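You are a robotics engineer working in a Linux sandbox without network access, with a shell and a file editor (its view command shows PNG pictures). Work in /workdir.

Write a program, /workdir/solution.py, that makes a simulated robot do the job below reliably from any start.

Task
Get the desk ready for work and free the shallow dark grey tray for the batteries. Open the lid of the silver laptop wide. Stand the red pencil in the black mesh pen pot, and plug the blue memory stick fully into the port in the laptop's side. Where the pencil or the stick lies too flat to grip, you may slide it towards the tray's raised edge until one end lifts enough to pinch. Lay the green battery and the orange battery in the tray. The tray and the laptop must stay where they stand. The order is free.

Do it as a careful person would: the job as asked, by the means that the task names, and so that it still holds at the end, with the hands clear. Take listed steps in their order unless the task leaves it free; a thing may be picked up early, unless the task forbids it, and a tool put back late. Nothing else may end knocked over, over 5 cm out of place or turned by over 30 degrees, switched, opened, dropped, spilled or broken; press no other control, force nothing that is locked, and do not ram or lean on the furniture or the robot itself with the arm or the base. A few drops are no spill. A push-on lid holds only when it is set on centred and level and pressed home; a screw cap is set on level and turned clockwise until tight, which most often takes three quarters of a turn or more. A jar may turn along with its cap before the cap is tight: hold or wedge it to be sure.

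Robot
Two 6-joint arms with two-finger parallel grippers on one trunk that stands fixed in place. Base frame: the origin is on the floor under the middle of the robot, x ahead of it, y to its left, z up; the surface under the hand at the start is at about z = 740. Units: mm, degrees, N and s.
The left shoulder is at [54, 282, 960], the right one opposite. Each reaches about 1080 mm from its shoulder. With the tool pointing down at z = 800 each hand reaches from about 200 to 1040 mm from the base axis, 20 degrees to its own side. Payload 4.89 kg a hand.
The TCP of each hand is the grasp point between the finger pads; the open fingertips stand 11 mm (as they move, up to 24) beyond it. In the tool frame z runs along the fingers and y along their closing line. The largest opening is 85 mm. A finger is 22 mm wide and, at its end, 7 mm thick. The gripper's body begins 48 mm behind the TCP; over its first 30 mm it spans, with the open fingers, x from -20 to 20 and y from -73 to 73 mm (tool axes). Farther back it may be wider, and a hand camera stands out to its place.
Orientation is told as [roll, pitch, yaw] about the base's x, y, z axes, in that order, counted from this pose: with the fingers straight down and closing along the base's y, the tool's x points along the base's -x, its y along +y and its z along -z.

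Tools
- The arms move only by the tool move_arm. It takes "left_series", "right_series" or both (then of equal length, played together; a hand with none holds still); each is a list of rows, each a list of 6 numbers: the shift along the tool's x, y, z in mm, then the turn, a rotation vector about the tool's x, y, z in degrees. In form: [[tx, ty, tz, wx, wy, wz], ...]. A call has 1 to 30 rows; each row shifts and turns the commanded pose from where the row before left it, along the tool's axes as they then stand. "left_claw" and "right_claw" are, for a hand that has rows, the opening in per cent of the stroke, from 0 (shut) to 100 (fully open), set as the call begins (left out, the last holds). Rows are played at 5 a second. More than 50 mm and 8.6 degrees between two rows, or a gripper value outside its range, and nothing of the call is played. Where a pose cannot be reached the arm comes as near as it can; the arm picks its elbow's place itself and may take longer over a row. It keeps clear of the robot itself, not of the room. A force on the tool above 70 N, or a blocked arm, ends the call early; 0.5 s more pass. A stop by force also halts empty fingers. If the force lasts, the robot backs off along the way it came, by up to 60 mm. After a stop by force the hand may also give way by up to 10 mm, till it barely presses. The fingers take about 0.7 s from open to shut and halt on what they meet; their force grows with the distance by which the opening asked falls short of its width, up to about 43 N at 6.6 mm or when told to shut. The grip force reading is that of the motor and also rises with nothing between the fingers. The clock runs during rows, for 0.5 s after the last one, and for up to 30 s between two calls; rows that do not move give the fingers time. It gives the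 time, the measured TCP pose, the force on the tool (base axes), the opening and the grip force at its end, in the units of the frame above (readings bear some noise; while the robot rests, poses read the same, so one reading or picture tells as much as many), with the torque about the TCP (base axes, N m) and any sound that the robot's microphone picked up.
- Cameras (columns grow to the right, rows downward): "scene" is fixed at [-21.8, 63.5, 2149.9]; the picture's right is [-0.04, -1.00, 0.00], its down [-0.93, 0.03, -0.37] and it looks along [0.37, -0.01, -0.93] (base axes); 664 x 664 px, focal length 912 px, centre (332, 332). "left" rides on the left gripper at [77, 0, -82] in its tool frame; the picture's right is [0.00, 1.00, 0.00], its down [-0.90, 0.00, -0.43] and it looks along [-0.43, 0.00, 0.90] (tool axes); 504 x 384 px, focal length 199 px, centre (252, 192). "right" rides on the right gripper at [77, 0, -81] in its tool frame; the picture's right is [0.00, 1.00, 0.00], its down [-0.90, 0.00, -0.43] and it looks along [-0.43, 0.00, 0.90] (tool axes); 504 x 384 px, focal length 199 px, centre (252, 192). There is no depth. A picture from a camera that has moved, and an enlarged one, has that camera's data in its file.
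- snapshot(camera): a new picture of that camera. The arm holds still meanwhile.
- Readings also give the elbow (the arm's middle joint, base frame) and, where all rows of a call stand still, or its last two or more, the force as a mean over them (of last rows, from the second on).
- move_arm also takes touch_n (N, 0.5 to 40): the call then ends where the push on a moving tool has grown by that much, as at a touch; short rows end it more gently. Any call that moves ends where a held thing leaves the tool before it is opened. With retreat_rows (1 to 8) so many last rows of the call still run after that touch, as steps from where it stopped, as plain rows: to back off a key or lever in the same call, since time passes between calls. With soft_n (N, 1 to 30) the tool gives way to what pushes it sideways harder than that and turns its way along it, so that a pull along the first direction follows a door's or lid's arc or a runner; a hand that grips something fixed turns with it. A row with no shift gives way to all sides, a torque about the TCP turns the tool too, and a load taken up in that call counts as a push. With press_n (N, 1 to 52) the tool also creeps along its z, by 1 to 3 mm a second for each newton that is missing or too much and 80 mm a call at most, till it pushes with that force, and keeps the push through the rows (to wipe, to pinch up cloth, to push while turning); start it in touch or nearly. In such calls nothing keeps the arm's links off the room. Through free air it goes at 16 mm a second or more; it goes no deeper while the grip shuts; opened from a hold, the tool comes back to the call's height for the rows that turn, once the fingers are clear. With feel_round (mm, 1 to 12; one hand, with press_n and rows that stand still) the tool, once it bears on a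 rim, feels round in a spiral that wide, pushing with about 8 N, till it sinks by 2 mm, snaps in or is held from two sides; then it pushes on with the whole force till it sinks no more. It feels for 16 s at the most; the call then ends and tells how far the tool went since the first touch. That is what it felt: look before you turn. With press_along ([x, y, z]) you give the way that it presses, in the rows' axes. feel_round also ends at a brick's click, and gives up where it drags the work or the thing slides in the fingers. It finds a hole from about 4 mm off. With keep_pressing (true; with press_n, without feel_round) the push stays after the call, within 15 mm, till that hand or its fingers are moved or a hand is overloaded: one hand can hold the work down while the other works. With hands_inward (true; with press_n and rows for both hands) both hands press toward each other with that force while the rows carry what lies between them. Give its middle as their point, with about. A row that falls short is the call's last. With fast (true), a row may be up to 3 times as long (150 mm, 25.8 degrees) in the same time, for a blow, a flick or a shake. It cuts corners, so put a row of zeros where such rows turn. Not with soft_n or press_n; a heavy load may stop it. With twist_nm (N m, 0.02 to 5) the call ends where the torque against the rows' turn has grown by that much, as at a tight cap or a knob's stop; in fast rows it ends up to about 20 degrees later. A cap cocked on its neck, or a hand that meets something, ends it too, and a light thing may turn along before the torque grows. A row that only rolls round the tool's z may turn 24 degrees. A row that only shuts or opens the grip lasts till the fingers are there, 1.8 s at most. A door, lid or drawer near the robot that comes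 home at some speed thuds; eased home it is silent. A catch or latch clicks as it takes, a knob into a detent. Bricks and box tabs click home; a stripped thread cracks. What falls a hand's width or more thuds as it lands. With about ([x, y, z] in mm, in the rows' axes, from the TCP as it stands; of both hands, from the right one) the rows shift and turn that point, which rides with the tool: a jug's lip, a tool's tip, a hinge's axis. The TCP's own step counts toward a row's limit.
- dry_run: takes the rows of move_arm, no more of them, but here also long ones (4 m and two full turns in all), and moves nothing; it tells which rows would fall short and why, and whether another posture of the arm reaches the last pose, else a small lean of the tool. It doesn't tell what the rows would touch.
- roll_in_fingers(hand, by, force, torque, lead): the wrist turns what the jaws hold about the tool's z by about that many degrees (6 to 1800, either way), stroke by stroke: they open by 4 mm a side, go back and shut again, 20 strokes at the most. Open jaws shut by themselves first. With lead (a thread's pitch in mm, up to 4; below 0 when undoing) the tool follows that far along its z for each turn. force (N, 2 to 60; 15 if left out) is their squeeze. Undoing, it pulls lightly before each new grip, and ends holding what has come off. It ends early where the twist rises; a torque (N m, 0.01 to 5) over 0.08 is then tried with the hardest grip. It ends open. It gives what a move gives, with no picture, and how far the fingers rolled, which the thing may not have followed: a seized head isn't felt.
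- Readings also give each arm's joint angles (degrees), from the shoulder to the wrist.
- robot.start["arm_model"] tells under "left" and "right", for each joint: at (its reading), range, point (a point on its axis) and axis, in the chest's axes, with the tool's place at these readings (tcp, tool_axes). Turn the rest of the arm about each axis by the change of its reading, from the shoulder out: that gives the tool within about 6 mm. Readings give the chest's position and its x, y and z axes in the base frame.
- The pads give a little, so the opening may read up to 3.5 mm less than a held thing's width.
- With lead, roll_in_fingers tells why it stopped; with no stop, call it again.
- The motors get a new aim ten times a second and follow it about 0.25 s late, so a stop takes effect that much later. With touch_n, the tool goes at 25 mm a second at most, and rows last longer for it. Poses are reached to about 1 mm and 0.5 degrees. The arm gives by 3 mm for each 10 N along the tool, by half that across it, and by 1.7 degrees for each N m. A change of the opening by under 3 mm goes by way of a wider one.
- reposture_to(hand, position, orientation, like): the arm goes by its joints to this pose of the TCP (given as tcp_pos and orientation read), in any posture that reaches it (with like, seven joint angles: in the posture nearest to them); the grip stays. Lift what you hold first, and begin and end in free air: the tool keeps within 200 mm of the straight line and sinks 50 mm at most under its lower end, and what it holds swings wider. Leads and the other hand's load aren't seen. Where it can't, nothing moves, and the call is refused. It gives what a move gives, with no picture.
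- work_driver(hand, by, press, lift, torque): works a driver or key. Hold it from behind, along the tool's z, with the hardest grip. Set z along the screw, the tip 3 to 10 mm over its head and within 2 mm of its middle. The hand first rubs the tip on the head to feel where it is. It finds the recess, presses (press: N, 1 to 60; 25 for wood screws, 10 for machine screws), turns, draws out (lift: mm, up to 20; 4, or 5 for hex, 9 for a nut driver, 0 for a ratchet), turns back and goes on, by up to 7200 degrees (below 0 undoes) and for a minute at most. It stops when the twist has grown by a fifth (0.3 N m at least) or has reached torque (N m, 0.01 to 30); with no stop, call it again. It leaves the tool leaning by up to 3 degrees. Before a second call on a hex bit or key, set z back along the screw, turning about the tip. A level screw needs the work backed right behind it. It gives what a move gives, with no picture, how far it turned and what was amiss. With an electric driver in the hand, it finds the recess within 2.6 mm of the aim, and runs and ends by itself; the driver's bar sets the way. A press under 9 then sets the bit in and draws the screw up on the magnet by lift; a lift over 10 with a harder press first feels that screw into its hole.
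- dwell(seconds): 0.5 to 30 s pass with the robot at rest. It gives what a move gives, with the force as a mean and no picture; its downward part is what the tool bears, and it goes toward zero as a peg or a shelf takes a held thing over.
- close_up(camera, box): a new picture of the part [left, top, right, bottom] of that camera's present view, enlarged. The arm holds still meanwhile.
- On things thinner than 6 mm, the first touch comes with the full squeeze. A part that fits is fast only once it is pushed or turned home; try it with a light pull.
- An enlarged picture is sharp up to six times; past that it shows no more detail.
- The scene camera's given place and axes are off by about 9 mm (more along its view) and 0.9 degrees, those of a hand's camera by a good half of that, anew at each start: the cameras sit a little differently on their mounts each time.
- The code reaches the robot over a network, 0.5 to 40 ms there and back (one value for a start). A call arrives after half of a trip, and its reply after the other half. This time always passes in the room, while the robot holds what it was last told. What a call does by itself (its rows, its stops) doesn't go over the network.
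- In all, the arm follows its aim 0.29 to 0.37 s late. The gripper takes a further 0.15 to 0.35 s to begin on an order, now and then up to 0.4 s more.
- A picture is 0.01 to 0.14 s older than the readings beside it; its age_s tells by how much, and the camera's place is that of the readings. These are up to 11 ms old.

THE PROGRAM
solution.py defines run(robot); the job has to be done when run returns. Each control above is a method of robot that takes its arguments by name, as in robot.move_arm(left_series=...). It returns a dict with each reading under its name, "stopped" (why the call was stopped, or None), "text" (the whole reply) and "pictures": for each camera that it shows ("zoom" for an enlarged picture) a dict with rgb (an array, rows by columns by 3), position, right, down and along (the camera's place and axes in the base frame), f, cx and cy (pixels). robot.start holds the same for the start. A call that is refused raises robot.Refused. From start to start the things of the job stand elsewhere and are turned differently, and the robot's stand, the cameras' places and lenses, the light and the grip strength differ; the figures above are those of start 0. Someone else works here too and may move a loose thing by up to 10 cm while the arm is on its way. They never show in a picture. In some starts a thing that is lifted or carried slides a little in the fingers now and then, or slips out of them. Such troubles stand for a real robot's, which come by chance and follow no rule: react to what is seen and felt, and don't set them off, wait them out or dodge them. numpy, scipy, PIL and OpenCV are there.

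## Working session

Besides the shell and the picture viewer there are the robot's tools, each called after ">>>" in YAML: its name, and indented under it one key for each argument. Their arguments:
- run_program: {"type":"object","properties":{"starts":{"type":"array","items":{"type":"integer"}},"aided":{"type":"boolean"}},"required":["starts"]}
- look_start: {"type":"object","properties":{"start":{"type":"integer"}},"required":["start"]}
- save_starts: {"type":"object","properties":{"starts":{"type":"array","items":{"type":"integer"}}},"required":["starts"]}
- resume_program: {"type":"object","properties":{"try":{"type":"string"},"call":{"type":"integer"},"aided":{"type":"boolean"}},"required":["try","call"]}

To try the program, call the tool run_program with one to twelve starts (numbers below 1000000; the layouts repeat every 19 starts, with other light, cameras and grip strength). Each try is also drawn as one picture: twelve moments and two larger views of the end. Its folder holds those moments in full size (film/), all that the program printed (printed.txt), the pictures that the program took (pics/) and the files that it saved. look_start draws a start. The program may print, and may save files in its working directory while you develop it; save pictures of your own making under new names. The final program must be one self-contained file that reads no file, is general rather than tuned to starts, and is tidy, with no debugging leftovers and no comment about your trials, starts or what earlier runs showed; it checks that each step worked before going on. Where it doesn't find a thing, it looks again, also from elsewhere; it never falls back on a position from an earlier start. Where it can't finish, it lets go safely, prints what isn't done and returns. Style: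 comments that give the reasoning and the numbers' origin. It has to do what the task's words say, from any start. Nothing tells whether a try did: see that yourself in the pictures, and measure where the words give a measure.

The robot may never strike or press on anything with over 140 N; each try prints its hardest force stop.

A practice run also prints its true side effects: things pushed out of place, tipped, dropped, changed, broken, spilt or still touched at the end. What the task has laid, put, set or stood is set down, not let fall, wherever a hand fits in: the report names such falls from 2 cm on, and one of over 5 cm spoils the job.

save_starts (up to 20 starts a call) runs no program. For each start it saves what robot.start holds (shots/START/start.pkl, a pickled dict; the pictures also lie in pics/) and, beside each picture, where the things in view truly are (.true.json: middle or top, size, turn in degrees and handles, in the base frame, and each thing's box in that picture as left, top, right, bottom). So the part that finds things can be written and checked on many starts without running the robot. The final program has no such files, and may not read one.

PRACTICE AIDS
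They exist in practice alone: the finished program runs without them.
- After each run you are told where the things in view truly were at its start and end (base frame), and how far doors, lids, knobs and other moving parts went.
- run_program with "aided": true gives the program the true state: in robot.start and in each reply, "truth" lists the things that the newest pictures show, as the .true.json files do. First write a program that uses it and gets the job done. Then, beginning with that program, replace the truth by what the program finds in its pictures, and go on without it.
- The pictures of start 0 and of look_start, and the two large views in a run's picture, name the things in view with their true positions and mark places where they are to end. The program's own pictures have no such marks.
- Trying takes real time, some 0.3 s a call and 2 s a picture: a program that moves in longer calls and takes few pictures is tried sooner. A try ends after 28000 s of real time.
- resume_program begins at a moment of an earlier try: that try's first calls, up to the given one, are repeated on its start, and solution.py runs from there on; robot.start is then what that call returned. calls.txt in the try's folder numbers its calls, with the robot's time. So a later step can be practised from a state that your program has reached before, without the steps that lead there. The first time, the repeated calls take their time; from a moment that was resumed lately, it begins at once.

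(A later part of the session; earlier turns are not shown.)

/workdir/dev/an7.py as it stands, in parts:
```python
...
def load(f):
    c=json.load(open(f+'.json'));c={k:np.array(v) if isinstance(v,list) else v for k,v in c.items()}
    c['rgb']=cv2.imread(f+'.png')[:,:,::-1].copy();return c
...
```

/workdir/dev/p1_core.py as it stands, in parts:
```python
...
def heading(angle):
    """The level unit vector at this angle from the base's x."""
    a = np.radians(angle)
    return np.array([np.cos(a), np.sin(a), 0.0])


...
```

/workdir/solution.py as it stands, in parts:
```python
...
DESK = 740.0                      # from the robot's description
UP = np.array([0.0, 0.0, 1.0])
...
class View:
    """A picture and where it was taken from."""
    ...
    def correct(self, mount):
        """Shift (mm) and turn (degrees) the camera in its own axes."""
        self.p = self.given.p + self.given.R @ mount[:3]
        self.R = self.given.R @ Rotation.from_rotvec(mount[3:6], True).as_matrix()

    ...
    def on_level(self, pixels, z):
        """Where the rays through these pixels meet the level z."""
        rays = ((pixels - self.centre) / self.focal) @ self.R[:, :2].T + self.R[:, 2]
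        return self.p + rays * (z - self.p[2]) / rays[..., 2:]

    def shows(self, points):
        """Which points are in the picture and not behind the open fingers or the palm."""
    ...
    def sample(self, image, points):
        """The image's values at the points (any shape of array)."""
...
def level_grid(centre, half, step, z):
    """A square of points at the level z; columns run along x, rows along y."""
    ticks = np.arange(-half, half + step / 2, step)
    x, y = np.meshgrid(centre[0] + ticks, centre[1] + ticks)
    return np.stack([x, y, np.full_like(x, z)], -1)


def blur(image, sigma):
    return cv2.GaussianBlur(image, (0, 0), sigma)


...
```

```bash
cd /workdir && cat dev/an4.py && cat solution.py | tail -60 && cat tab.py dev/mont.py
```

```text
import pickle,numpy as np,sys,cv2,time
sys.path.insert(0,'dev')
from base0 import *
np.set_printoptions(precision=2,suppress=True,linewidth=200)
OFF=.5
def cam(c,m):
    C=np.array([c['right'],c['down'],c['along']]).T
    return c['position']+C@m[:3], C@Rot.from_rotvec(np.radians(m[3:6])).as_matrix()
def proj(c,m,P):
    p,C=cam(c,m);d=(P-p)@C
    return d[...,:2]/d[...,2:]*c['f']+[c['cx']-OFF,c['cy']-OFF]
def unproj(c,m,uv,z):
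    p,C=cam(c,m);d=np.concatenate([(uv-[c['cx']-OFF,c['cy']-OFF])/c['f'],np.ones(uv.shape[:-1]+(1,))],-1)@C.T
    return p+d*((z-p[2])/d[...,2:])
def calib(pics,T,half=170,hprior=5,dbg=False):
    m=np.zeros(7);prior=1/np.array([4,4,4,.5,.5,.5,hprior])**2
    logs=[np.log(c['rgb'].astype('f4')[...,1]+15) for c in pics]
    for sig,n in ((6,4),(3,4),(1.5,5)):
        s=max(1.,sig/2);ax=np.arange(-half,half,s);N=len(ax)
        B=lambda g,k:cv2.GaussianBlur(g,(0,0),k/s)
        for it in range(n):
            G=np.stack([*np.meshgrid(T[0]+ax,T[1]+ax),np.full((N,N),740.+m[6])],-1)
            I=[];J=[];W=[]
            for c,lg in zip(pics,logs):
                uv=proj(c,m,G);u=uv.astype('f4')
                g=cv2.remap(lg,u[...,0],u[...,1],cv2.INTER_LINEAR,borderMode=cv2.BORDER_REPLICATE)
                g=B(g,sig)-B(g,sig*3.5);g/=np.sqrt(B(g*g,sig*5)+.01**2)
                ok=(u[...,0]>0)&(u[...,0]<503)&(u[...,1]>0)&(u[...,1]<383)&((u[...,1]-c['cy'])/c['f']<.14)
                gy,gx=np.gradient(g,s)
                js=[];Gs=cv2.resize(G,(24,24));uvs=proj(c,m,Gs)
                for k in range(7):
                    e=np.eye(7)[k]*.01
                    d=(unproj(c,m,proj(c,m+e,Gs+[0,0,e[6]]),740+m[6])-Gs)/.01
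                    d=cv2.resize(d.astype('f4'),(N,N));js.append(gx*d[...,0]+gy*d[...,1])
                I.append(g);J.append(np.stack(js,-1));W.append(np.clip(B(ok.astype('f4'),sig*3)*4-3,0,1))
            I,J,W=np.array(I),np.array(J),np.array(W)+1e-6
            w=W
            for _ in range(2):
                r=I-(I*w).sum(0)/w.sum(0)
                w=W/(1+np.array([B(x*x,sig*3) for x in r])/(.15 if sig>2 else .05))**2
            r=I-(I*w).sum(0)/w.sum(0);J=J-(J*w[...,None]).sum(0)/w.sum(0)[...,None]
            Jw=(J*w[...,None]).reshape(-1,7);k=(s/(4*sig))**2/.05
            H=k*Jw.T.astype('f8')@J.reshape(-1,7)+np.diag(prior)
            m=m-1.3*np.linalg.solve(H,k*Jw.T@r.ravel()+prior*m)
            if dbg:print(sig,m)
    if dbg:cv2.imwrite('pics/a.png',np.hstack([np.hstack([128+40*I[i],w[i]*255]) for i in (0,1)]).clip(0,255).astype('u1'))
    return m,round(float((w.sum()/W.sum())),2),np.sqrt(np.diag(np.linalg.inv(H)))
if __name__=='__main__':
  for run in ['004_start0','004_start10']:
    log=pickle.load(open(f'runs/{run}/log.pkl','rb'))
    for b in (0,15):
        for sel in ([1,2,3,4,5,6,7],[1,2,5,0],[1,3,6,4,7],[2,3,6,4],[2,5,4,7]):
            t=time.time();print(run,b,sel,*calib([log[b+i]['pic'] for i in sel],[470,-130]),round(time.time()-t,1))
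    def correct(self, mount):
        """Shift (mm) and turn (degrees) the camera in its own axes."""
        self.p = self.given.p + self.given.R @ mount[:3]
        self.R = self.given.R @ Rotation.from_rotvec(mount[3:6], True).as_matrix()

    def pixels(self, points):
        seen = (points - self.p) @ self.R
        return self.centre + self.focal * seen[..., :2] / np.maximum(seen[..., 2:], 1.0)

    def on_level(self, pixels, z):
        """Where the rays through these pixels meet the level z."""
        rays = ((pixels - self.centre) / self.focal) @ self.R[:, :2].T + self.R[:, 2]
        return self.p + rays * (z - self.p[2]) / rays[..., 2:]

    def shows(self, points):
        """Which points are in the picture and not behind the open fingers or the palm."""
        pixels = self.pixels(points)
        inside = ((pixels > 0) & (pixels < np.array(self.rgb.shape[1::-1]) - 1)).all(-1)
        if not self.on_hand:
            return inside
        across, down = np.moveaxis((pixels - self.centre) / self.focal, -1, 0)
        return inside & ((down < 0.12) | ((np.abs(across) < 0.27) & (down < 0.6)))

    def sample(self, image, points):
        """The image's values at the points (any shape of array)."""
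        pixels = self.pixels(points).astype(np.float32)
        grid = pixels.reshape(-1, *pixels.shape[-2:])
        values = cv2.remap(image, grid[..., 0], grid[..., 1], cv2.INTER_LINEAR,
                           borderMode=cv2.BORDER_REPLICATE)
        return values.reshape(pixels.shape[:-1] + image.shape[2:])


def level_grid(centre, half, step, z):
    """A square of points at the level z; columns run along x, rows along y."""
    ticks = np.arange(-half, half + step / 2, step)
    x, y = np.meshgrid(centre[0] + ticks, centre[1] + ticks)
    return np.stack([x, y, np.full_like(x, z)], -1)


def blur(image, sigma):
    return cv2.GaussianBlur(image, (0, 0), sigma)


import pickle
def run(robot):
    R=Arm(robot,'right');L=Arm(robot,'left');log={}
    def to(A,pose,**k): A.go(*A.swing(A.aim,pose),rest=2,**k)
    def keep(name,v): log[name]=dict(rgb=v.rgb.astype('u1'),f=v.focal,cx=v.centre[0]+.5,cy=v.centre[1]+.5,position=v.given.p,right=v.given.R[:,0],down=v.given.R[:,1],along=v.given.R[:,2])
    def calib(A,T):
        for i,(d,r,p,y) in enumerate([(430,0,0,0),(240,0,0,70),(300,20,0,20),(240,0,0,-70),(300,-15,-15,-10)]):
            Q=axes(r,p,y);cam=np.array(T)-d*(Q@np.array([-.15,0,.99]))
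            to(A,Pose(cam-Q@CAMERA_AT,Q));keep(f'{A.side}{i}',A.look())
    to(L,Pose(np.array([450.,260,1180]),axes()));to(R,Pose(np.array([460.,-190,1160]),axes()))
    keep('leftpan',L.panorama());keep('rightpan',R.panorama())
    to(L,Pose(np.array([420.,450,1250]),axes()))
    calib(R,[450,-170,740])
    to(R,Pose(np.array([400.,-480,1200]),axes()))
    to(L,Pose(np.array([430.,0,1120]),axes()))
    calib(L,[450,-120,740])
    pickle.dump(log,open('log.pkl','wb'))
import json,pickle,numpy as np
for s in range(19):
    T={}
    for c in ['scene','left','right']:
        for t in json.load(open(f'shots/{s}/pics/000_{c}.true.json'))['things']:
            T[(t['name'],tuple(t.get('centre',t.get('top'))))]=t
    st=pickle.load(open(f'shots/{s}/start.pkl','rb'))
    print('==',s,st['left_tcp_pos'],st['right_tcp_pos'],st['chest position'],st['pictures']['scene']['position'],st['pictures']['scene']['f'],st['pictures']['left']['f'])
    for k,t in sorted(T.items()):
        if t['name'] in('laptop trackpad',) or 'top' in t: continue
        print('   ',t['name'],{a:b for a,b in t.items() if a not in('name','box','moves','shut_open')})
import sys
from PIL import Image, ImageDraw
out=sys.argv[1];cols=int(sys.argv[2]);fs=sys.argv[3:]
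ims=[Image.open(f).convert('RGB') for f in fs]
w,h=ims[0].size
M=Image.new('RGB',(w*cols,h*((len(ims)+cols-1)//cols)))
for i,im in enumerate(ims):
    im=im.copy();im.thumbnail((w,h));ImageDraw.Draw(im).text((3,3),fs[i].split('/')[-1][:-4],fill=(255,255,0))
    M.paste(im,((i%cols)*w,(i//cols)*h))
M.save(out)
```

```bash
cd /workdir && python tab.py | head -40; ls runs/012_start1 runs/012_start1/pics; cat shots/1/pics/000_right.true.json | head -c 2500
```

```text
== 0 [492.2, 268.2, 1173.3] [525.1, -196.3, 1158.9] [-0.1, -0.1, 959.8] [ -21.8   63.5 2149.9] 912.2 199.1
    battery tray {'centre': [440.0, -100.0, 744.0], 'size': [135.0, 75.0, 9.0], 'yaw': -90.0, 'tilt': 0, 'foot_top_z': [740.0, 749.0]}
    curved monitor {'centre': [765.0, -121.0, 1043.0], 'handles': [[773.0, -120.0, 1249.0]], 'axis': [-0.01, 1.0, 0.0], 'pivot': [764.0, -121.0, 1046.0], 'now': 0.0}
    laptop {'centre': [478.0, 254.0, 746.0], 'size': [12.0, 248.0, 356.0], 'yaw': 8.0, 'tilt': 90, 'foot_top_z': [740.0, 751.0]}
    laptop lid {'centre': [490.0, 255.0, 805.0], 'handles': [[381.0, 248.0, 855.0]], 'axis': [-0.07, 1.0, 0.0], 'pivot': [599.0, 262.0, 753.0], 'now': 24.4}
    memory stick {'centre': [440.0, -121.0, 747.0], 'size': [7.0, 17.0, 42.0], 'yaw': 90.0, 'tilt': 90, 'foot_top_z': [744.0, 751.0]}
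    monitor stand {'centre': [783.0, -118.0, 925.0], 'size': [380.0, 234.0, 370.0], 'yaw': -89.0, 'tilt': 0, 'foot_top_z': [740.0, 1110.0]}
    pen pot {'centre': [571.0, -223.0, 789.0], 'size': [80.0, 80.0, 98.0], 'yaw': 98.0, 'tilt': 0, 'foot_top_z': [740.0, 838.0]}
    pencil {'centre': [391.0, -28.0, 744.0], 'size': [172.0, 8.0, 8.0], 'yaw': 2.0, 'tilt': 0, 'foot_top_z': [740.0, 748.0]}
    rechargeable battery {'centre': [329.0, -323.0, 747.0], 'size': [14.0, 50.0, 14.0], 'yaw': -123.0, 'tilt': 0, 'foot_top_z': [740.0, 754.0]}
    rechargeable battery {'centre': [342.0, -167.0, 747.0], 'size': [14.0, 50.0, 14.0], 'yaw': 154.0, 'tilt': 0, 'foot_top_z': [740.0, 754.0]}
== 1 [575.1, 335.6, 1186.9] [465.5, -90.8, 1183.9] [0.0, -0.1, 959.9] [  72.9 -126.  1844.1] 674.1 199.1
    battery tray {'centre': [390.0, -50.0, 744.0], 'size': [135.0, 75.0, 9.0], 'yaw': -90.0, 'tilt': 0, 'foot_top_z': [740.0, 749.0]}
    curved monitor {'centre': [715.0, -71.0, 1043.0], 'handles': [[723.0, -70.0, 1249.0]], 'axis': [-0.01, 1.0, 0.0], 'pivot': [714.0, -71.0, 1046.0], 'now': 0.0}
    interface gain knob {'centre': [671.0, 261.0, 760.0], 'handles': [[669.0, 260.0, 760.0]], 'axis': [0.97, 0.24, 0.0], 'pivot': [678.0, 262.0, 760.0], 'now': 0.0}
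    interface output knob {'centre': [725.0, 212.0, 791.0], 'handles': [[725.0, 212.0, 793.0]], 'axis': [0.0, 0.0, -1.0], 'pivot': [725.0, 212.0, 785.0], 'now': 170.0}
    laptop {'centre': [428.0, 304.0, 746.0], 'size': [12.0, 248.0, 356.0], 'yaw': 8.0, 'tilt': 90, 'foot_top_z': [740.0, 751.0]}
    laptop lid {'centre': [440.0, 305.0, 805.0], 'handles': [[331.0, 298.0, 855.0]], 'axis': [-0.07, 1.0, 0.0], 'pivot': [549.0, 312.0, 753.0], 'now': 24.4}
    memory stick {'centre': [390.0, -71.0, 747.0], 'size': [7.0, 17.0, 42.0], 'yaw': 90.0, 'tilt': 90, 'foot_top_z': [744.0, 751.0]}
    monitor stand {'centre': [733.0, -68.0, 925.0], 'size': [380.0, 234.0, 370.0], 'yaw': -89.0, 'tilt': 0, 'foot_top_z': [740.0, 1110.0]}
    pen pot {'centre': [537.0, -299.0, 789.0], 'size': [80.0, 80.0, 98.0], 'yaw': -149.0, 'tilt': 0, 'foot_top_z': [740.0, 838.0]}
    pencil {'centre': [438.0, -10.0, 744.0], 'size': [172.0, 8.0, 8.0], 'yaw': -84.0, 'tilt': 0, 'foot_top_z': [740.0, 748.0]}
    rechargeable battery {'centre': [308.0, -15.0, 747.0], 'size': [14.0, 50.0, 14.0], 'yaw': 27.0, 'tilt': 0, 'foot_top_z': [740.0, 754.0]}
    rechargeable battery {'centre': [551.0, -210.0, 747.0], 'size': [14.0, 50.0, 14.0], 'yaw': 69.0, 'tilt': 0, 'foot_top_z': [740.0, 754.0]}
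== 2 [532.1, 176.4, 1180.4] [461.4, -318.6, 1178.7] [-0.1, 0.1, 960.0] [ 676.4  -11.8 1872.3] 506.7 199.1
    curved monitor {'centre': [765.0, -170.0, 1043.0], 'handles': [[773.0, -170.0, 1249.0]], 'axis': [-0.01, 1.0, 0.0], 'pivot': [764.0, -170.0, 1046.0], 'now': 0.0}
    laptop {'centre': [478.0, 204.0, 746.0], 'size': [12.0, 248.0, 356.0], 'yaw': 8.0, 'tilt': 90, 'foot_top_z': [740.0, 751.0]}
    laptop lid {'centre': [490.0, 205.0, 805.0], 'handles': [[381.0, 198.0, 855.0]], 'axis': [-0.07, 1.0, 0.0], 'pivot': [599.0, 212.0, 753.0], 'now': 24.4}
    memory stick {'centre': [440.0, -171.0, 747.0], 'size': [7.0, 17.0, 42.0], 'yaw': 90.0, 'tilt': 90, 'foot_top_z': [744.0, 751.0]}
    pen pot {'centre': [562.0, -406.0, 789.0], 'size': [80.0, 80.0, 98.0], 'yaw': 135.0, 'tilt': 0, 'foot_top_z': [740.0, 838.0]}
    pencil {'centre': [522.0, -301.0, 744.0], 'size': [172.0, 8.0, 8.0], 'yaw': 6.0, 'tilt': 0, 'foot_top_z': [740.0, 748.0]}
    rechargeable battery {'centre': [334.0, -116.0, 747.0], 'size': [14.0, 50.0, 14.0], 'yaw': -163.0, 'tilt': 0, 'foot_top_z': [740.0, 754.0]}
    rechargeable battery {'centre': [461.0, -368.0, 747.0], 'size': [14.0, 50.0, 14.0], 'yaw': 65.0, 'tilt': 0, 'foot_top_z': [740.0, 754.0]}
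== 3 [501.0, 251.8, 1162.8] [521.5, -205.8, 1175.8] [-0.0, -0.0, 960.1] [ 207.3  -81.3 1870.3] 483.6 199.1
    curved monitor {'centre': [765.0, -71.0, 1043.0], 'handles': [[773.0, -70.0, 1249.0]], 'axis': [-0.01, 1.0, 0.0], 'pivot': [764.0, -71.0, 1046.0], 'now': 0.0}
    laptop {'centre': [478.0, 304.0, 746.0], 'size': [12.0, 248.0, 356.0], 'yaw': 8.0, 'tilt': 90, 'foot_top_z': [740.0, 751.0]}
    laptop lid {'centre': [490.0, 305.0, 805.0], 'handles': [[381.0, 298.0, 855.0]], 'axis': [-0.07, 1.0, 0.0], 'pivot': [599.0, 312.0, 753.0], 'now': 24.4}
    memory stick {'centre': [440.0, -71.0, 747.0], 'size': [7.0, 17.0, 42.0], 'yaw': 90.0, 'tilt': 90, 'foot_top_z': [744.0, 751.0]}
    pen pot {'centre': [533.0, -308.0, 789.0], 'size': [80.0, 80.0, 98.0], 'yaw': -65.0, 'tilt': 0, 'foot_top_z': [740.0, 838.0]}
    pencil {'centre': [424.0, 71.0, 744.0], 'size': [172.0, 8.0, 8.0], 'yaw': 23.0, 'tilt': 0, 'foot_top_z': [740.0, 748.0]}
runs/012_start1:
calls.txt
film
film.png
log.pkl
pics
printed.txt
solution.py

runs/012_start1/pics:
000_left.json
000_left.png
000_right.json
000_right.png
000_scene.json
000_scene.png
003_zoom.json
003_zoom.png
004_zoom.json
004_zoom.png
005_zoom.json
005_zoom.png
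006_zoom.json
006_zoom.png
010_right.json
010_right.png
012_right.json
012_right.png
015_right.json
015_right.png
017_right.json
017_right.png
020_right.json
020_right.png
025_left.json
025_left.png
027_left.json
027_left.png
030_left.json
030_left.png
032_left.json
032_left.png
035_left.json
035_left.png
{"time_s": 0.0, "things": [{"name": "laptop lid", "centre": [440.0, 305.0, 805.0], "handles": [[331.0, 298.0, 855.0]], "moves": "turns", "axis": [-0.07, 1.0, 0.0], "pivot": [549.0, 312.0, 753.0], "now": 24.4, "shut_open": [0.0, 130.0], "box": [341, 53, 504, 169]}, {"name": "pencil", "centre": [438.0, -10.0, 744.0], "size": [172.0, 8.0, 8.0], "yaw": -84.0, "tilt": 0, "foot_top_z": [740.0, 748.0], "box": [252, 113, 325, 123]}, {"name": "pen pot", "centre": [537.0, -299.0, 789.0], "size": [80.0, 80.0, 98.0], "yaw": -149.0, "tilt": 0, "foot_top_z": [740.0, 838.0], "box": [143, 142, 192, 186]}, {"name": "memory stick", "centre": [390.0, -71.0, 747.0], "size": [7.0, 17.0, 42.0], "yaw": 90.0, "tilt": 90, "foot_top_z": [744.0, 751.0], "box": [255, 92, 276, 100]}, {"name": "laptop", "centre": [428.0, 304.0, 746.0], "size": [12.0, 248.0, 356.0], "yaw": 8.0, "tilt": 90, "foot_top_z": [740.0, 751.0], "box": [339, 45, 504, 167]}, {"name": "rechargeable battery", "centre": [308.0, -15.0, 747.0], "size": [14.0, 50.0, 14.0], "yaw": 27.0, "tilt": 0, "foot_top_z": [740.0, 754.0], "box": [279, 44, 303, 63]}, {"name": "battery tray", "top": [390.0, -50.0, 744.0], "size": [126.0, 66.0], "yaw": -90.0}, {"name": "rechargeable battery", "centre": [551.0, -210.0, 747.0], "size": [14.0, 50.0, 14.0], "yaw": 69.0, "tilt": 0, "foot_top_z": [740.0, 754.0], "box": [205, 154, 215, 173]}, {"name": "curved monitor", "centre": [715.0, -71.0, 1043.0], "handles": [[723.0, -70.0, 1249.0]], "moves": "turns",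 "axis": [-0.01, 1.0, 0.0], "pivot": [714.0, -71.0, 1046.0], "now": 0.0, "shut_open": [-3.0, 14.0], "box": [0, 215, 504, 384]}, {"name": "monitor stand", "centre": [733.0, -68.0, 925.0], "size": [380.0, 234.0, 370.0], "yaw": -89.0, "tilt": 0, "foot_top_z": [740.0, 1110.0], "box": [207, 185, 317, 229]}, {"name": "interface output knob", "centre": [725.0, 212.0, 791.0], "handles": [[725.0, 212.0, 793.0]], "moves": "turns", "axis": [0.0, 0.0, -1.0], "pivot": [725.0, 212.0, 785.0], "now": 170.0, "shut_open": [0.0, 270.0], "box": [354, 220, 368, 226]}, {"name": "interface gain knob", "centre": [671.0, 261.0, 760.0], "handles": [[669.0, 260.0, 760.0]], "moves": "turns", "axis": [0.97, 0.24, 0.0], "pivot": [678.0, 262.0, 760.0], "now": 0.0, "shut_open": [0.0, 270.0]}, {"name": "battery tray", "centre": [390.0, -50.0, 744.0], "size": [135.0, 75.0, 9.0], "yaw": -90.0, "tilt": 0, "foot_top_z": [740.0, 749.0], "box": [243, 77, 304, 114]}]}Traceback (most recent call last):
  File "/workdir/tab.py", line 11, in <module>
    print('   ',t['name'],{a:b for a,b in t.items() if a not in('name','box','moves','shut_open')})
    ~~~~~^^^^^^^^^^^^^^^^^^^^^^^^^^^^^^^^^^^^^^^^^^^^^^^^^^^^^^^^^^^^^^^^^^^^^^^^^^^^^^^^^^^^^^^^^^
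BrokenPipeError: [Errno 32] Broken pipe
```

```bash
cd /workdir && python - <<'E'
import pickle,numpy as np
from PIL import Image
L=pickle.load(open('runs/012_start1/log.pkl','rb'))
M=np.zeros((384*3,1512,3),'u1')
M[:384,:1008]=L['leftpan']['rgb'];M[384:768,:1008]=L['rightpan']['rgb']
M[:384,1008:]=L['right0']['rgb'];M[384:768,1008:]=L['right1']['rgb']
for i in range(3):M[768:,504*i:504*i+504]=L[f'right{i+2}']['rgb']
Image.fromarray(M).save('pics/a.png')
E
```

```text
(no output)
```

View /workdir/pics/a.png

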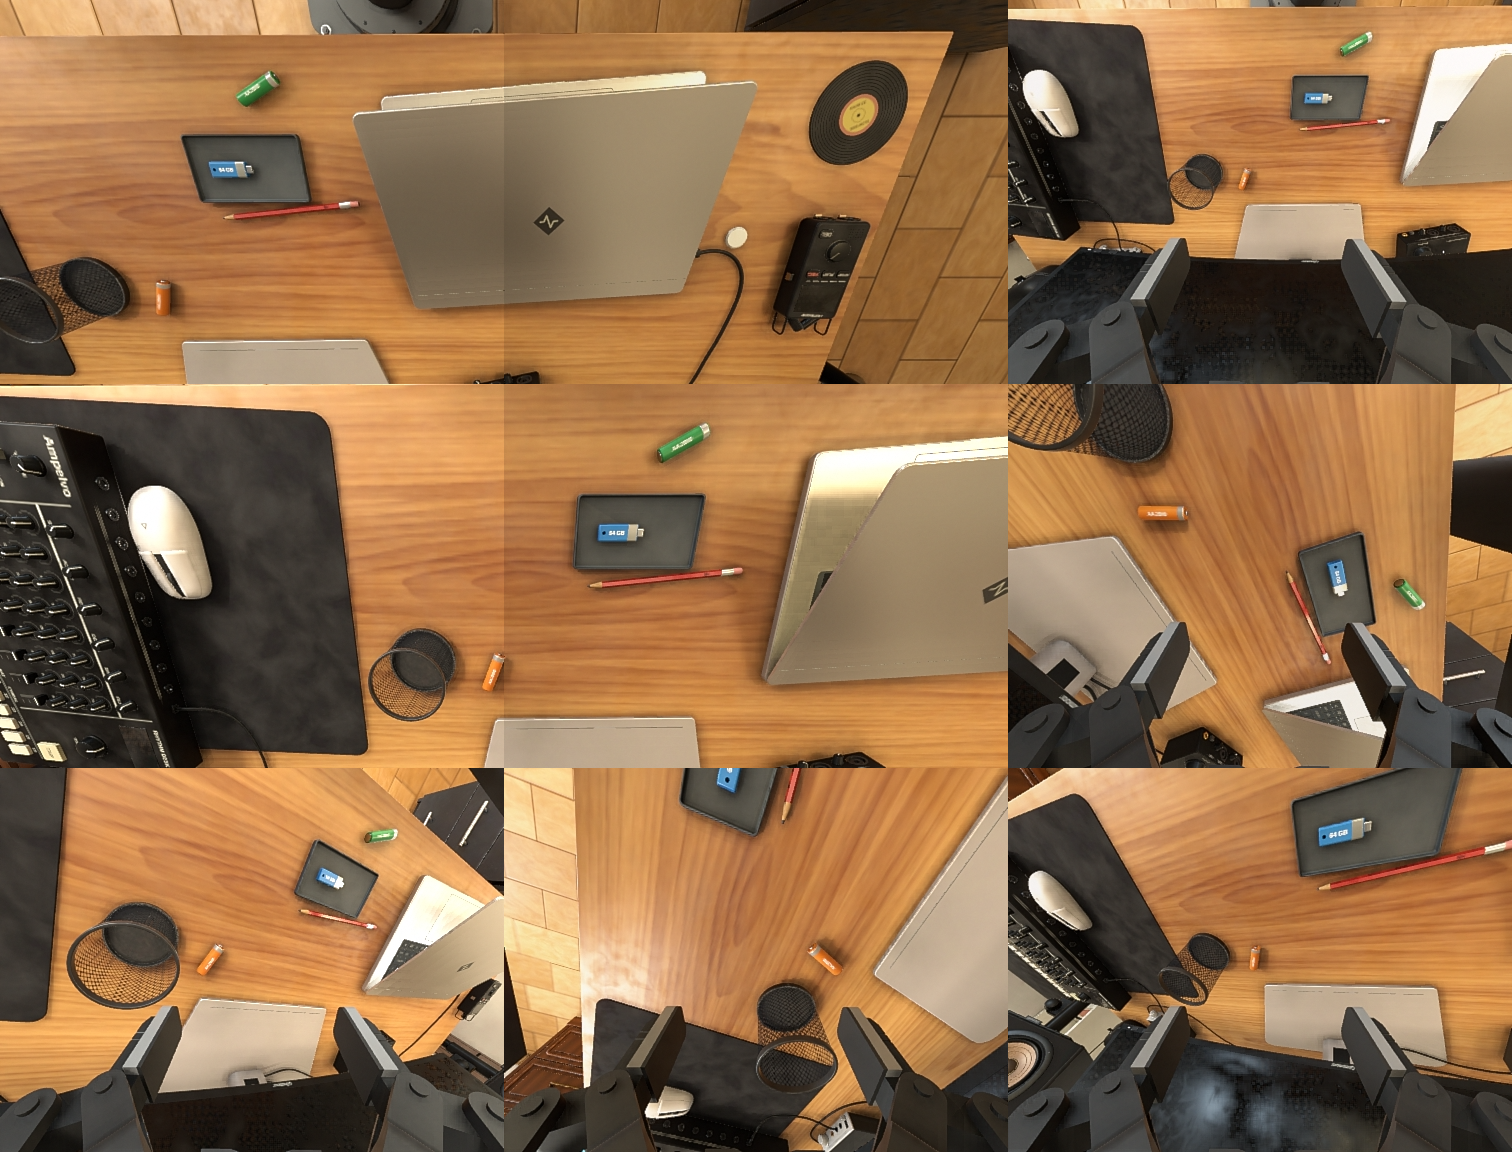

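```bash
cd /workdir && cat > dev/p2_calib.py <<'E'


def grain(view, brightness, grid, width):
    """The desk's pattern, seen from above, with the light and the contrast evened out."""
    flat = view.sample(brightness, grid)
    band = blur(flat, width) - blur(flat, 3.5 * width)
    return band / np.sqrt(blur(band * band, 5 * width) + 1e-4)


def grain_slopes(view, pattern, grid, step, errors):
    """How that pattern changes with each of the camera's errors and the desk's height."""
    sparse = cv2.resize(grid, (24, 24))
    along_y, along_x = np.gradient(pattern, step)
    slopes = []
    for nudge in 0.01 * np.eye(7):
        view.correct(errors + nudge)
        pixels = view.pixels(sparse + UP * nudge[6])
        view.correct(errors)
        flow = (view.on_level(pixels, DESK + errors[6]) - sparse) / 0.01
        flow = cv2.resize(flow.astype(np.float32), pattern.shape)
        slopes.append(along_x * flow[..., 0] + along_y * flow[..., 1])
    return np.stack(slopes, -1)


def mount_error(views, centre):
    """The camera's shift and turn that make the desk look the same in all views.

    Gauss-Newton from coarse to fine. Whatever stands above the desk, or
    glares, differs from view to view and so loses its weight. The priors are
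    the described errors: about 5 mm and half a degree.
    """
    errors = np.zeros(7)
    prior = 1 / np.array([4, 4, 4, 0.5, 0.5, 0.5, 1.0]) ** 2
    brightness = [np.log(view.rgb[..., 1] + 15) for view in views]
    for size, rounds, alike in ((6, 4, 0.15), (3, 4, 0.15), (1.5, 5, 0.05)):
        step = max(1.0, size / 2)
        width = size / step
        for _ in range(rounds):
            grid = level_grid(centre, 170, step, DESK + errors[6])
            for view in views:
                view.correct(errors)
            patterns = np.array([grain(view, image, grid, width)
                                 for view, image in zip(views, brightness)])
            slopes = np.array([grain_slopes(view, pattern, grid, step, errors)
                               for view, pattern in zip(views, patterns)])
            shown = np.array([blur(view.shows(grid).astype(np.float32), 3 * width)
                              for view in views])
            weights = shown = np.clip(4 * shown - 3, 1e-6, 1)
            for _ in range(3):
                misfit = patterns - (patterns * weights).sum(0) / weights.sum(0)
                local = np.array([blur(one * one, 3 * width) for one in misfit])
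                weights = shown / (1 + local / alike) ** 2
            weights = weights[..., None]
            slopes -= (slopes * weights).sum(0) / weights.sum(0)
            # Neighbouring samples are not independent: one counts per patch of 4 widths.
            weighted = (slopes * weights).reshape(-1, 7).T / (0.05 * (4 * width) ** 2)
            normal = weighted.astype(float) @ slopes.reshape(-1, 7) + np.diag(prior)
            errors -= 1.3 * np.linalg.solve(normal, weighted @ misfit.ravel() + prior * errors)
    return errors[:6]
E
cat > dev/build.sh <<'E'
#!/bin/bash
cd /workdir
cat dev/p[0-9]_*.py > dev/lib.py
if [ -n "$1" ]; then cat dev/lib.py "$1" > solution.py; else cp dev/lib.py solution.py; fi
E
chmod +x dev/build.sh; cat dev/p[0-9]_*.py > dev/lib.py
cat > dev/ds.py <<'E'
import pickle,json,sys,numpy as np,cv2
sys.path.insert(0,'/workdir/dev')
from lib import *
np.set_printoptions(precision=2,suppress=True,linewidth=200)
STARTS=[1,2,4,6,10,11,14,16]
def truth(s):
    T={}
    for c in ['scene','left','right']:
        for t in json.load(open(f'/workdir/shots/{s%19}/pics/000_{c}.true.json'))['things']:
            if 'centre' in t:T[(t['name'],tuple(t['centre']))]=t
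    out={}
    for (n,c),t in T.items(): out.setdefault(n,[]).append(t)
    return out
def views(s,cal=True):
    L=pickle.load(open(f'/workdir/runs/012_start{s}/log.pkl','rb'))
    try:M=pickle.load(open('/workdir/dev/mounts.pkl','rb'))[s] if cal else None
    except Exception: M=None
    return {k:View(p,p['position'],(M['left' if k.startswith('left') else 'right'] if M else np.zeros(6)),True) for k,p in L.items()}
E
cat > dev/t1.py <<'E'
from ds import *
import time
M={}
for s in STARTS:
    V=views(s,False);M[s]={}
    for side,T in (('right',[450,-170]),('left',[450,-120])):
        t=time.time();m=mount_error([V[f'{side}{i}'] for i in range(5)],T);M[s][side]=m
        m2=mount_error([V[f'{side}{i}'] for i in (0,1,3)],T)
        m3=mount_error([V[f'{side}{i}'] for i in (0,2,4,3)],T)
        print(s,side,m,m2-m,m3-m,round(time.time()-t,1))
pickle.dump(M,open('mounts.pkl','wb'))
E
cd dev && python t1.py
```

```text
1 right [-2.33 -3.55  7.41 -0.32 -0.46 -0.36] [ 0.6  -0.89  1.91 -0.   -0.3   0.52] [-0.01 -0.17  0.32  0.03 -0.07  0.08] 8.9
1 left [ 0.36 -3.84  2.07  0.69 -0.9   0.17] [-1.44 -0.24 -3.58 -0.16  0.39 -0.3 ] [ 1.56  1.01 -1.06 -0.09 -0.15  0.12] 9.2
2 right [-3.62  1.22  5.02 -0.13 -0.11  0.2 ] [-0.16  0.46 -1.55 -0.03  0.04 -0.03] [ 0.35 -0.01  0.32 -0.01 -0.05  0.04] 9.2
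2 left [ 1.52 -1.75  2.14 -0.34 -0.45  0.2 ] [-0.24 -0.32 -0.83 -0.06  0.05 -0.  ] [ 0.5  -0.3   0.15  0.01 -0.14 -0.01] 10.0
4 right [-0.7  -2.31  7.19 -0.54  0.66 -0.38] [ 0.99 -1.68  6.1   0.12 -0.31  0.33] [-1.77 -0.68  0.51  0.15  0.01  0.32] 7.4
4 left [-1.75  0.19 -1.28  0.43 -0.47  0.86] [-1.51  2.52 -9.46 -0.19  0.39 -0.18] [ 3.01  2.43 -4.19 -0.27 -0.31  0.13] 8.6
6 right [-1.52 -1.76  4.34 -0.24 -0.17  0.65] [-0.24  0.34  0.58  0.05  0.19 -0.43] [ 0.17 -0.17 -0.19 -0.05 -0.05  0.08] 8.2
6 left [-3.55  2.5   3.83 -0.28 -0.26 -0.19] [ 0.89 -3.67  7.64  0.02 -0.23  0.13] [-0.05 -1.86  3.66  0.15 -0.18  0.03] 7.8
10 right [-1.36  1.13  1.84  0.06  0.26 -0.09] [ 1.05 -2.15  5.3   0.01 -0.18 -0.19] [-0.42 -0.91  1.89  0.04 -0.02  0.08] 8.4
10 left [ 0.34  1.94 -2.58 -0.24  0.42 -0.15] [ 0.36 -0.42  1.52  0.02 -0.09  0.03] [-0.68 -0.18  0.1   0.04  0.09 -0.03] 7.1
11 right [ 2.03 -0.41 -1.95 -0.34 -0.84 -0.01] [-0.72  4.05 -9.75 -0.04  0.06  0.36] [ 0.64  0.32 -1.81 -0.06 -0.09 -0.1 ] 9.6
11 left [-1.46 -1.96  1.35  0.08 -0.09  0.69] [-0.93  0.17 -1.25 -0.01  0.26 -0.26] [ 0.8   0.09 -0.19 -0.02 -0.12 -0.08] 7.5
14 right [-1.12 -2.73  4.28 -0.27  0.67 -0.22] [ 0.73 -5.22 15.05  0.22 -0.02 -0.4 ] [-2.23 -1.77  5.12  0.3   0.25 -0.03] 7.5
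14 left [-5.31 -0.94  0.45  0.52 -0.42  0.48] [ -0.93   4.78 -12.96  -0.12   0.16  -0.  ] [ 3.34  1.61 -3.63 -0.19 -0.45 -0.07] 8.6
16 right [-7.76 -1.11 10.06 -0.45  0.45  0.09] [ 0.56 -1.52  3.13  0.   -0.22  0.4 ] [-1.23 -1.07  1.2   0.1   0.02  0.19] 7.2
16 left [-0.55 -0.56  1.15  0.04 -0.21 -0.3 ] [ 0.35 -0.69  2.15  0.04 -0.16  0.28] [ 0.41 -0.47  1.46  0.09 -0.26  0.26] 8.5
```

```bash
cd /workdir/dev && cat > t2.py <<'E'
from ds import *
rows=[]
for s in STARTS:
    V=views(s);T=truth(s)
    row=[]
    for k in ('rightpan','right2'):
        v=V[k]
        for t in T['rechargeable battery']+T['memory stick']+T['pencil']:
            c=np.array(t['centre']);a=t['yaw']+(90 if 'batt' in t['name'] else 0)
            if 'stick' in t['name']: c[2]=751
            L=95 if t['name']=='pencil' else 35
            u=np.arange(-L,L,.5);w=np.arange(-25,25,.5)
            G=c+u[None,:,None]*heading(a)+w[:,None,None]*heading(a+90)
            im=v.sample(v.rgb,G).copy();im[50,::4]=255;im[::4,2*L]=255
            row.append(im)
    rows.append(np.hstack(row))
cv2.imwrite('../pics/a.png',np.vstack(rows)[...,::-1].astype('u1'))
E
python t2.py
```

```text
(no output)
```

View /workdir/pics/a.png

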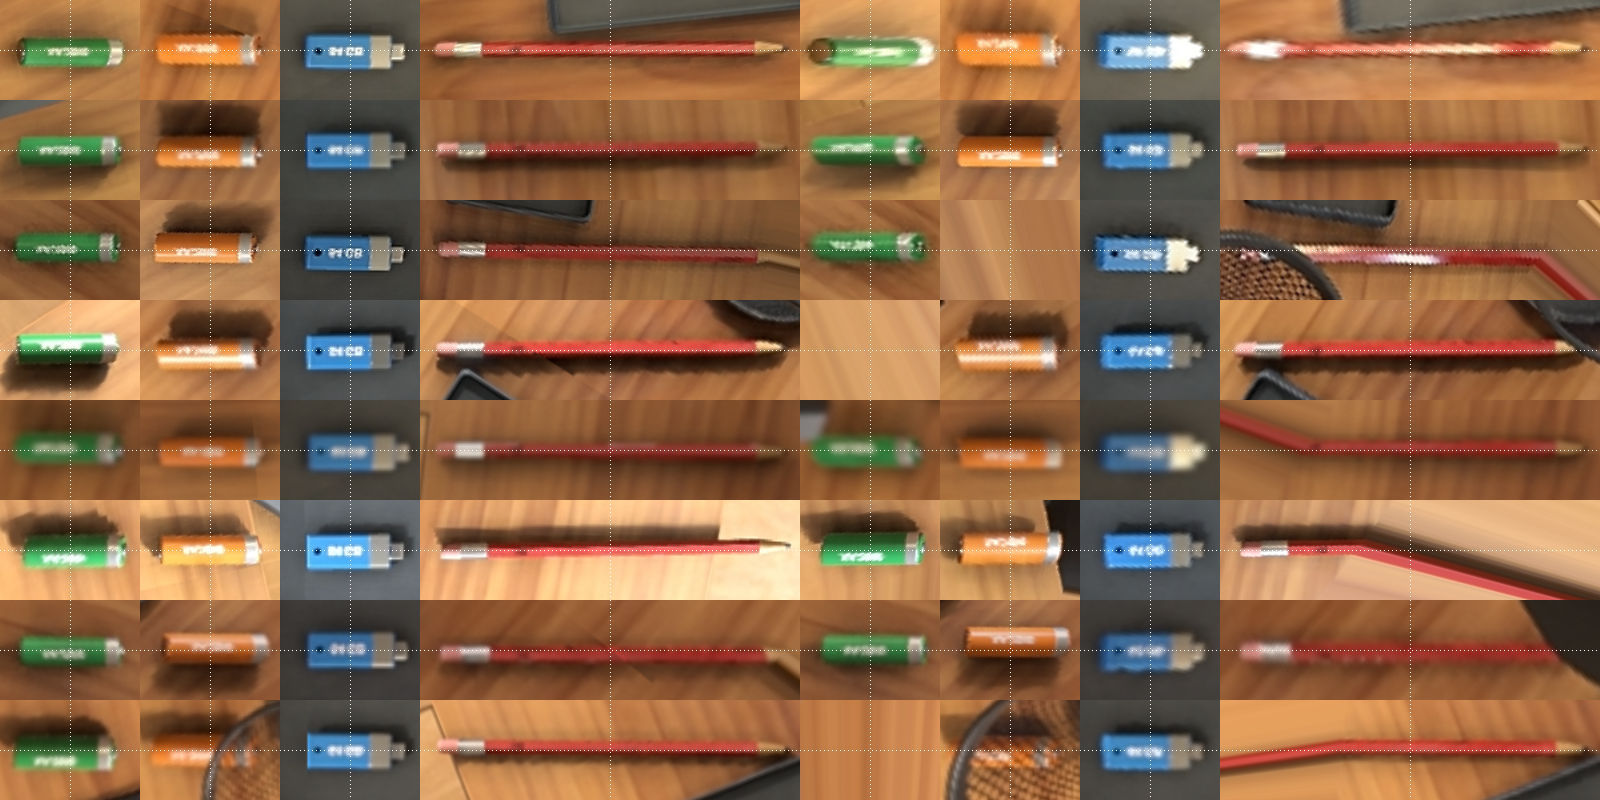

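```bash
cd /workdir/dev && cat > t3.py <<'E'
from ds import *
for s in STARTS:
    V=views(s);T=truth(s)
    for k in ('rightpan','leftpan'):
        v=V[k];out=[]
        G=level_grid([450,-150],200,4,740);im=v.sample(v.rgb,G)[v.shows(G)];im=im[(im[:,0]>1.2*im[:,2]+10)]
        desk=np.median(im,0)
        def f(c):l=np.log((c+8)/(desk+8));return np.array([l[0]-l[1],l[2]-l[1],l[1]])
        for t in T['rechargeable battery']+T['memory stick']+T['pencil']:
            c=np.array(t['centre']);a=t['yaw']+(90 if 'batt' in t['name'] else 0)
            L=(-55,65) if t['name']=='pencil' else (-20,10)
            u=np.arange(*L,.5);w=np.arange(-2,2.1,.5) if t['name']=='pencil' else np.arange(-5,5.1,.5)
            G=c+u[None,:,None]*heading(a)+w[:,None,None]*heading(a+90)
            if not v.shows(G).all():out.append(np.full(3,np.nan));continue
            out.append(f(np.median(v.sample(v.rgb,G).reshape(-1,3),0)))
        G=np.array(T['battery tray'][0]['centre'] if 'battery tray' in T else T['memory stick'][0]['centre']+np.array([0,21,0]))+level_grid([0,35],15,1,0)
        out.append(f(np.median(v.sample(v.rgb,G).reshape(-1,3),0)))
        print(s,k[0],desk.round(),*out)
E
python t3.py
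```

```text
1 r [189. 126.  71.] [-0.96 -0.04  0.18] [ 0.07 -0.26  0.19] [-0.91  0.79  0.07] [ 0.36  0.36 -0.29] [-0.35  0.41 -0.32]
1 l [182. 123.  71.] [-1.09 -0.21 -0.07] [ 0.31 -0.58 -0.42] [-0.8   0.74  0.1 ] [ 0.49  0.33 -0.52] [-0.36  0.41 -0.27]
2 r [162. 110.  64.] [-1.1  -0.06  0.29] [ 0.13 -0.16  0.01] [-0.97  0.83  0.1 ] [ 0.56  0.34 -0.71] [-0.39  0.45 -0.32]
2 l [157. 114.  73.] [-1.01 -0.12 -0.13] [ 0.31 -0.57 -0.58] [-0.64  0.72  0.11] [ 0.6   0.23 -1.08] [-0.38  0.42 -0.26]
4 r [153. 103.  60.] [-1.05 -0.11  0.13] [-0.03 -0.05  0.41] [-0.96  0.81  0.05] [ 0.46  0.32 -0.56] [-0.36  0.42 -0.37]
4 l [151. 105.  65.] [-0.78 -0.09  0.15] [nan nan nan] [-0.91  0.77  0.07] [ 0.51  0.32 -0.69] [-0.38  0.42 -0.28]
6 r [184. 126.  74.] [-1.05 -0.02  0.08] [-0.08  0.24  0.32] [-1.01  0.85  0.11] [ 0.57  0.39 -0.44] [-0.39  0.49 -0.33]
6 l [152. 111.  74.] [nan nan nan] [ 0.26 -0.28 -0.65] [-0.84  0.75  0.1 ] [ 1.01  0.28 -1.81] [-0.37  0.4  -0.19]
10 r [151.  95.  53.] [-0.81  0.    0.17] [ 0.06 -0.06  0.17] [-0.86  0.8   0.16] [ 0.41  0.36 -0.48] [-0.38  0.41 -0.24]
10 l [147.  93.  55.] [-1.06 -0.19 -0.35] [-0.04  0.16  0.28] [-0.69  0.72  0.19] [ 0.49  0.26 -0.72] [-0.41  0.41 -0.27]
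11 r [224. 159. 102.] [-1.01 -0.1  -0.1 ] [-0.12 -0.18  0.24] [-0.96  0.71  0.13] [ 0.46  0.35 -0.39] [-0.38  0.46 -0.29]
11 l [159. 108.  70.] [nan nan nan] [ 0.24 -0.27 -0.25] [-0.94  0.74  0.06] [nan nan nan] [-0.36  0.4  -0.27]
14 r [151.  95.  56.] [-0.93 -0.01  0.33] [ 0.1  -0.07  0.08] [-0.96  0.8   0.14] [ 0.56  0.24 -0.58] [-0.39  0.45 -0.33]
14 l [146. 100.  65.] [-0.24  0.04 -0.21] [ 0.29 -0.44 -0.69] [-0.94  0.75 -0.01] [ 0.26  0.03 -0.98] [-0.39  0.41 -0.34]
16 r [184. 119.  68.] [-0.95 -0.09 -0.14] [ 0.12  0.19 -0.18] [-0.94  0.83  0.17] [ 0.52  0.35 -0.7 ] [-0.38  0.46 -0.3 ]
16 l [151. 119.  77.] [nan nan nan] [ 0.3  -0.44 -0.66] [-0.82  0.73  0.09] [ 0.61  0.24 -1.27] [-0.37  0.41 -0.25]
```

```bash
cd /workdir/dev && cat > t4.py <<'E'
from ds import *
rows=[]
for s in STARTS:
    V=views(s);T=truth(s)
    row=[]
    t=T['rechargeable battery'][1]
    c=np.array(t['centre']);a=t['yaw']+90
    G=c+np.arange(-45,45,.6)[None,:,None]*heading(a)+np.arange(-30,30,.6)[:,None,None]*heading(a+90)
    ks=[k for k in ('rightpan','leftpan','right0','right1','right3','right4','left1','left2','left3') if V[k].shows(G[30:70,30:120]).all()][:4]
    for k in ks:
        v=V[k]
        im=v.sample(v.rgb,G);l=np.log(im+8);o=(l[...,1]-l[...,2])+.5*(l[...,0]-l[...,1])
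        row+=[im,np.repeat((128+(o-np.median(o))*250).clip(0,255)[...,None],3,2)]
    while len(row)<8:row.append(row[0]*0)
    rows.append(np.hstack(row))
cv2.imwrite('../pics/a.png',np.vstack(rows)[...,::-1].astype('u1'))
E
python t4.py
```

```text
(no output)
```

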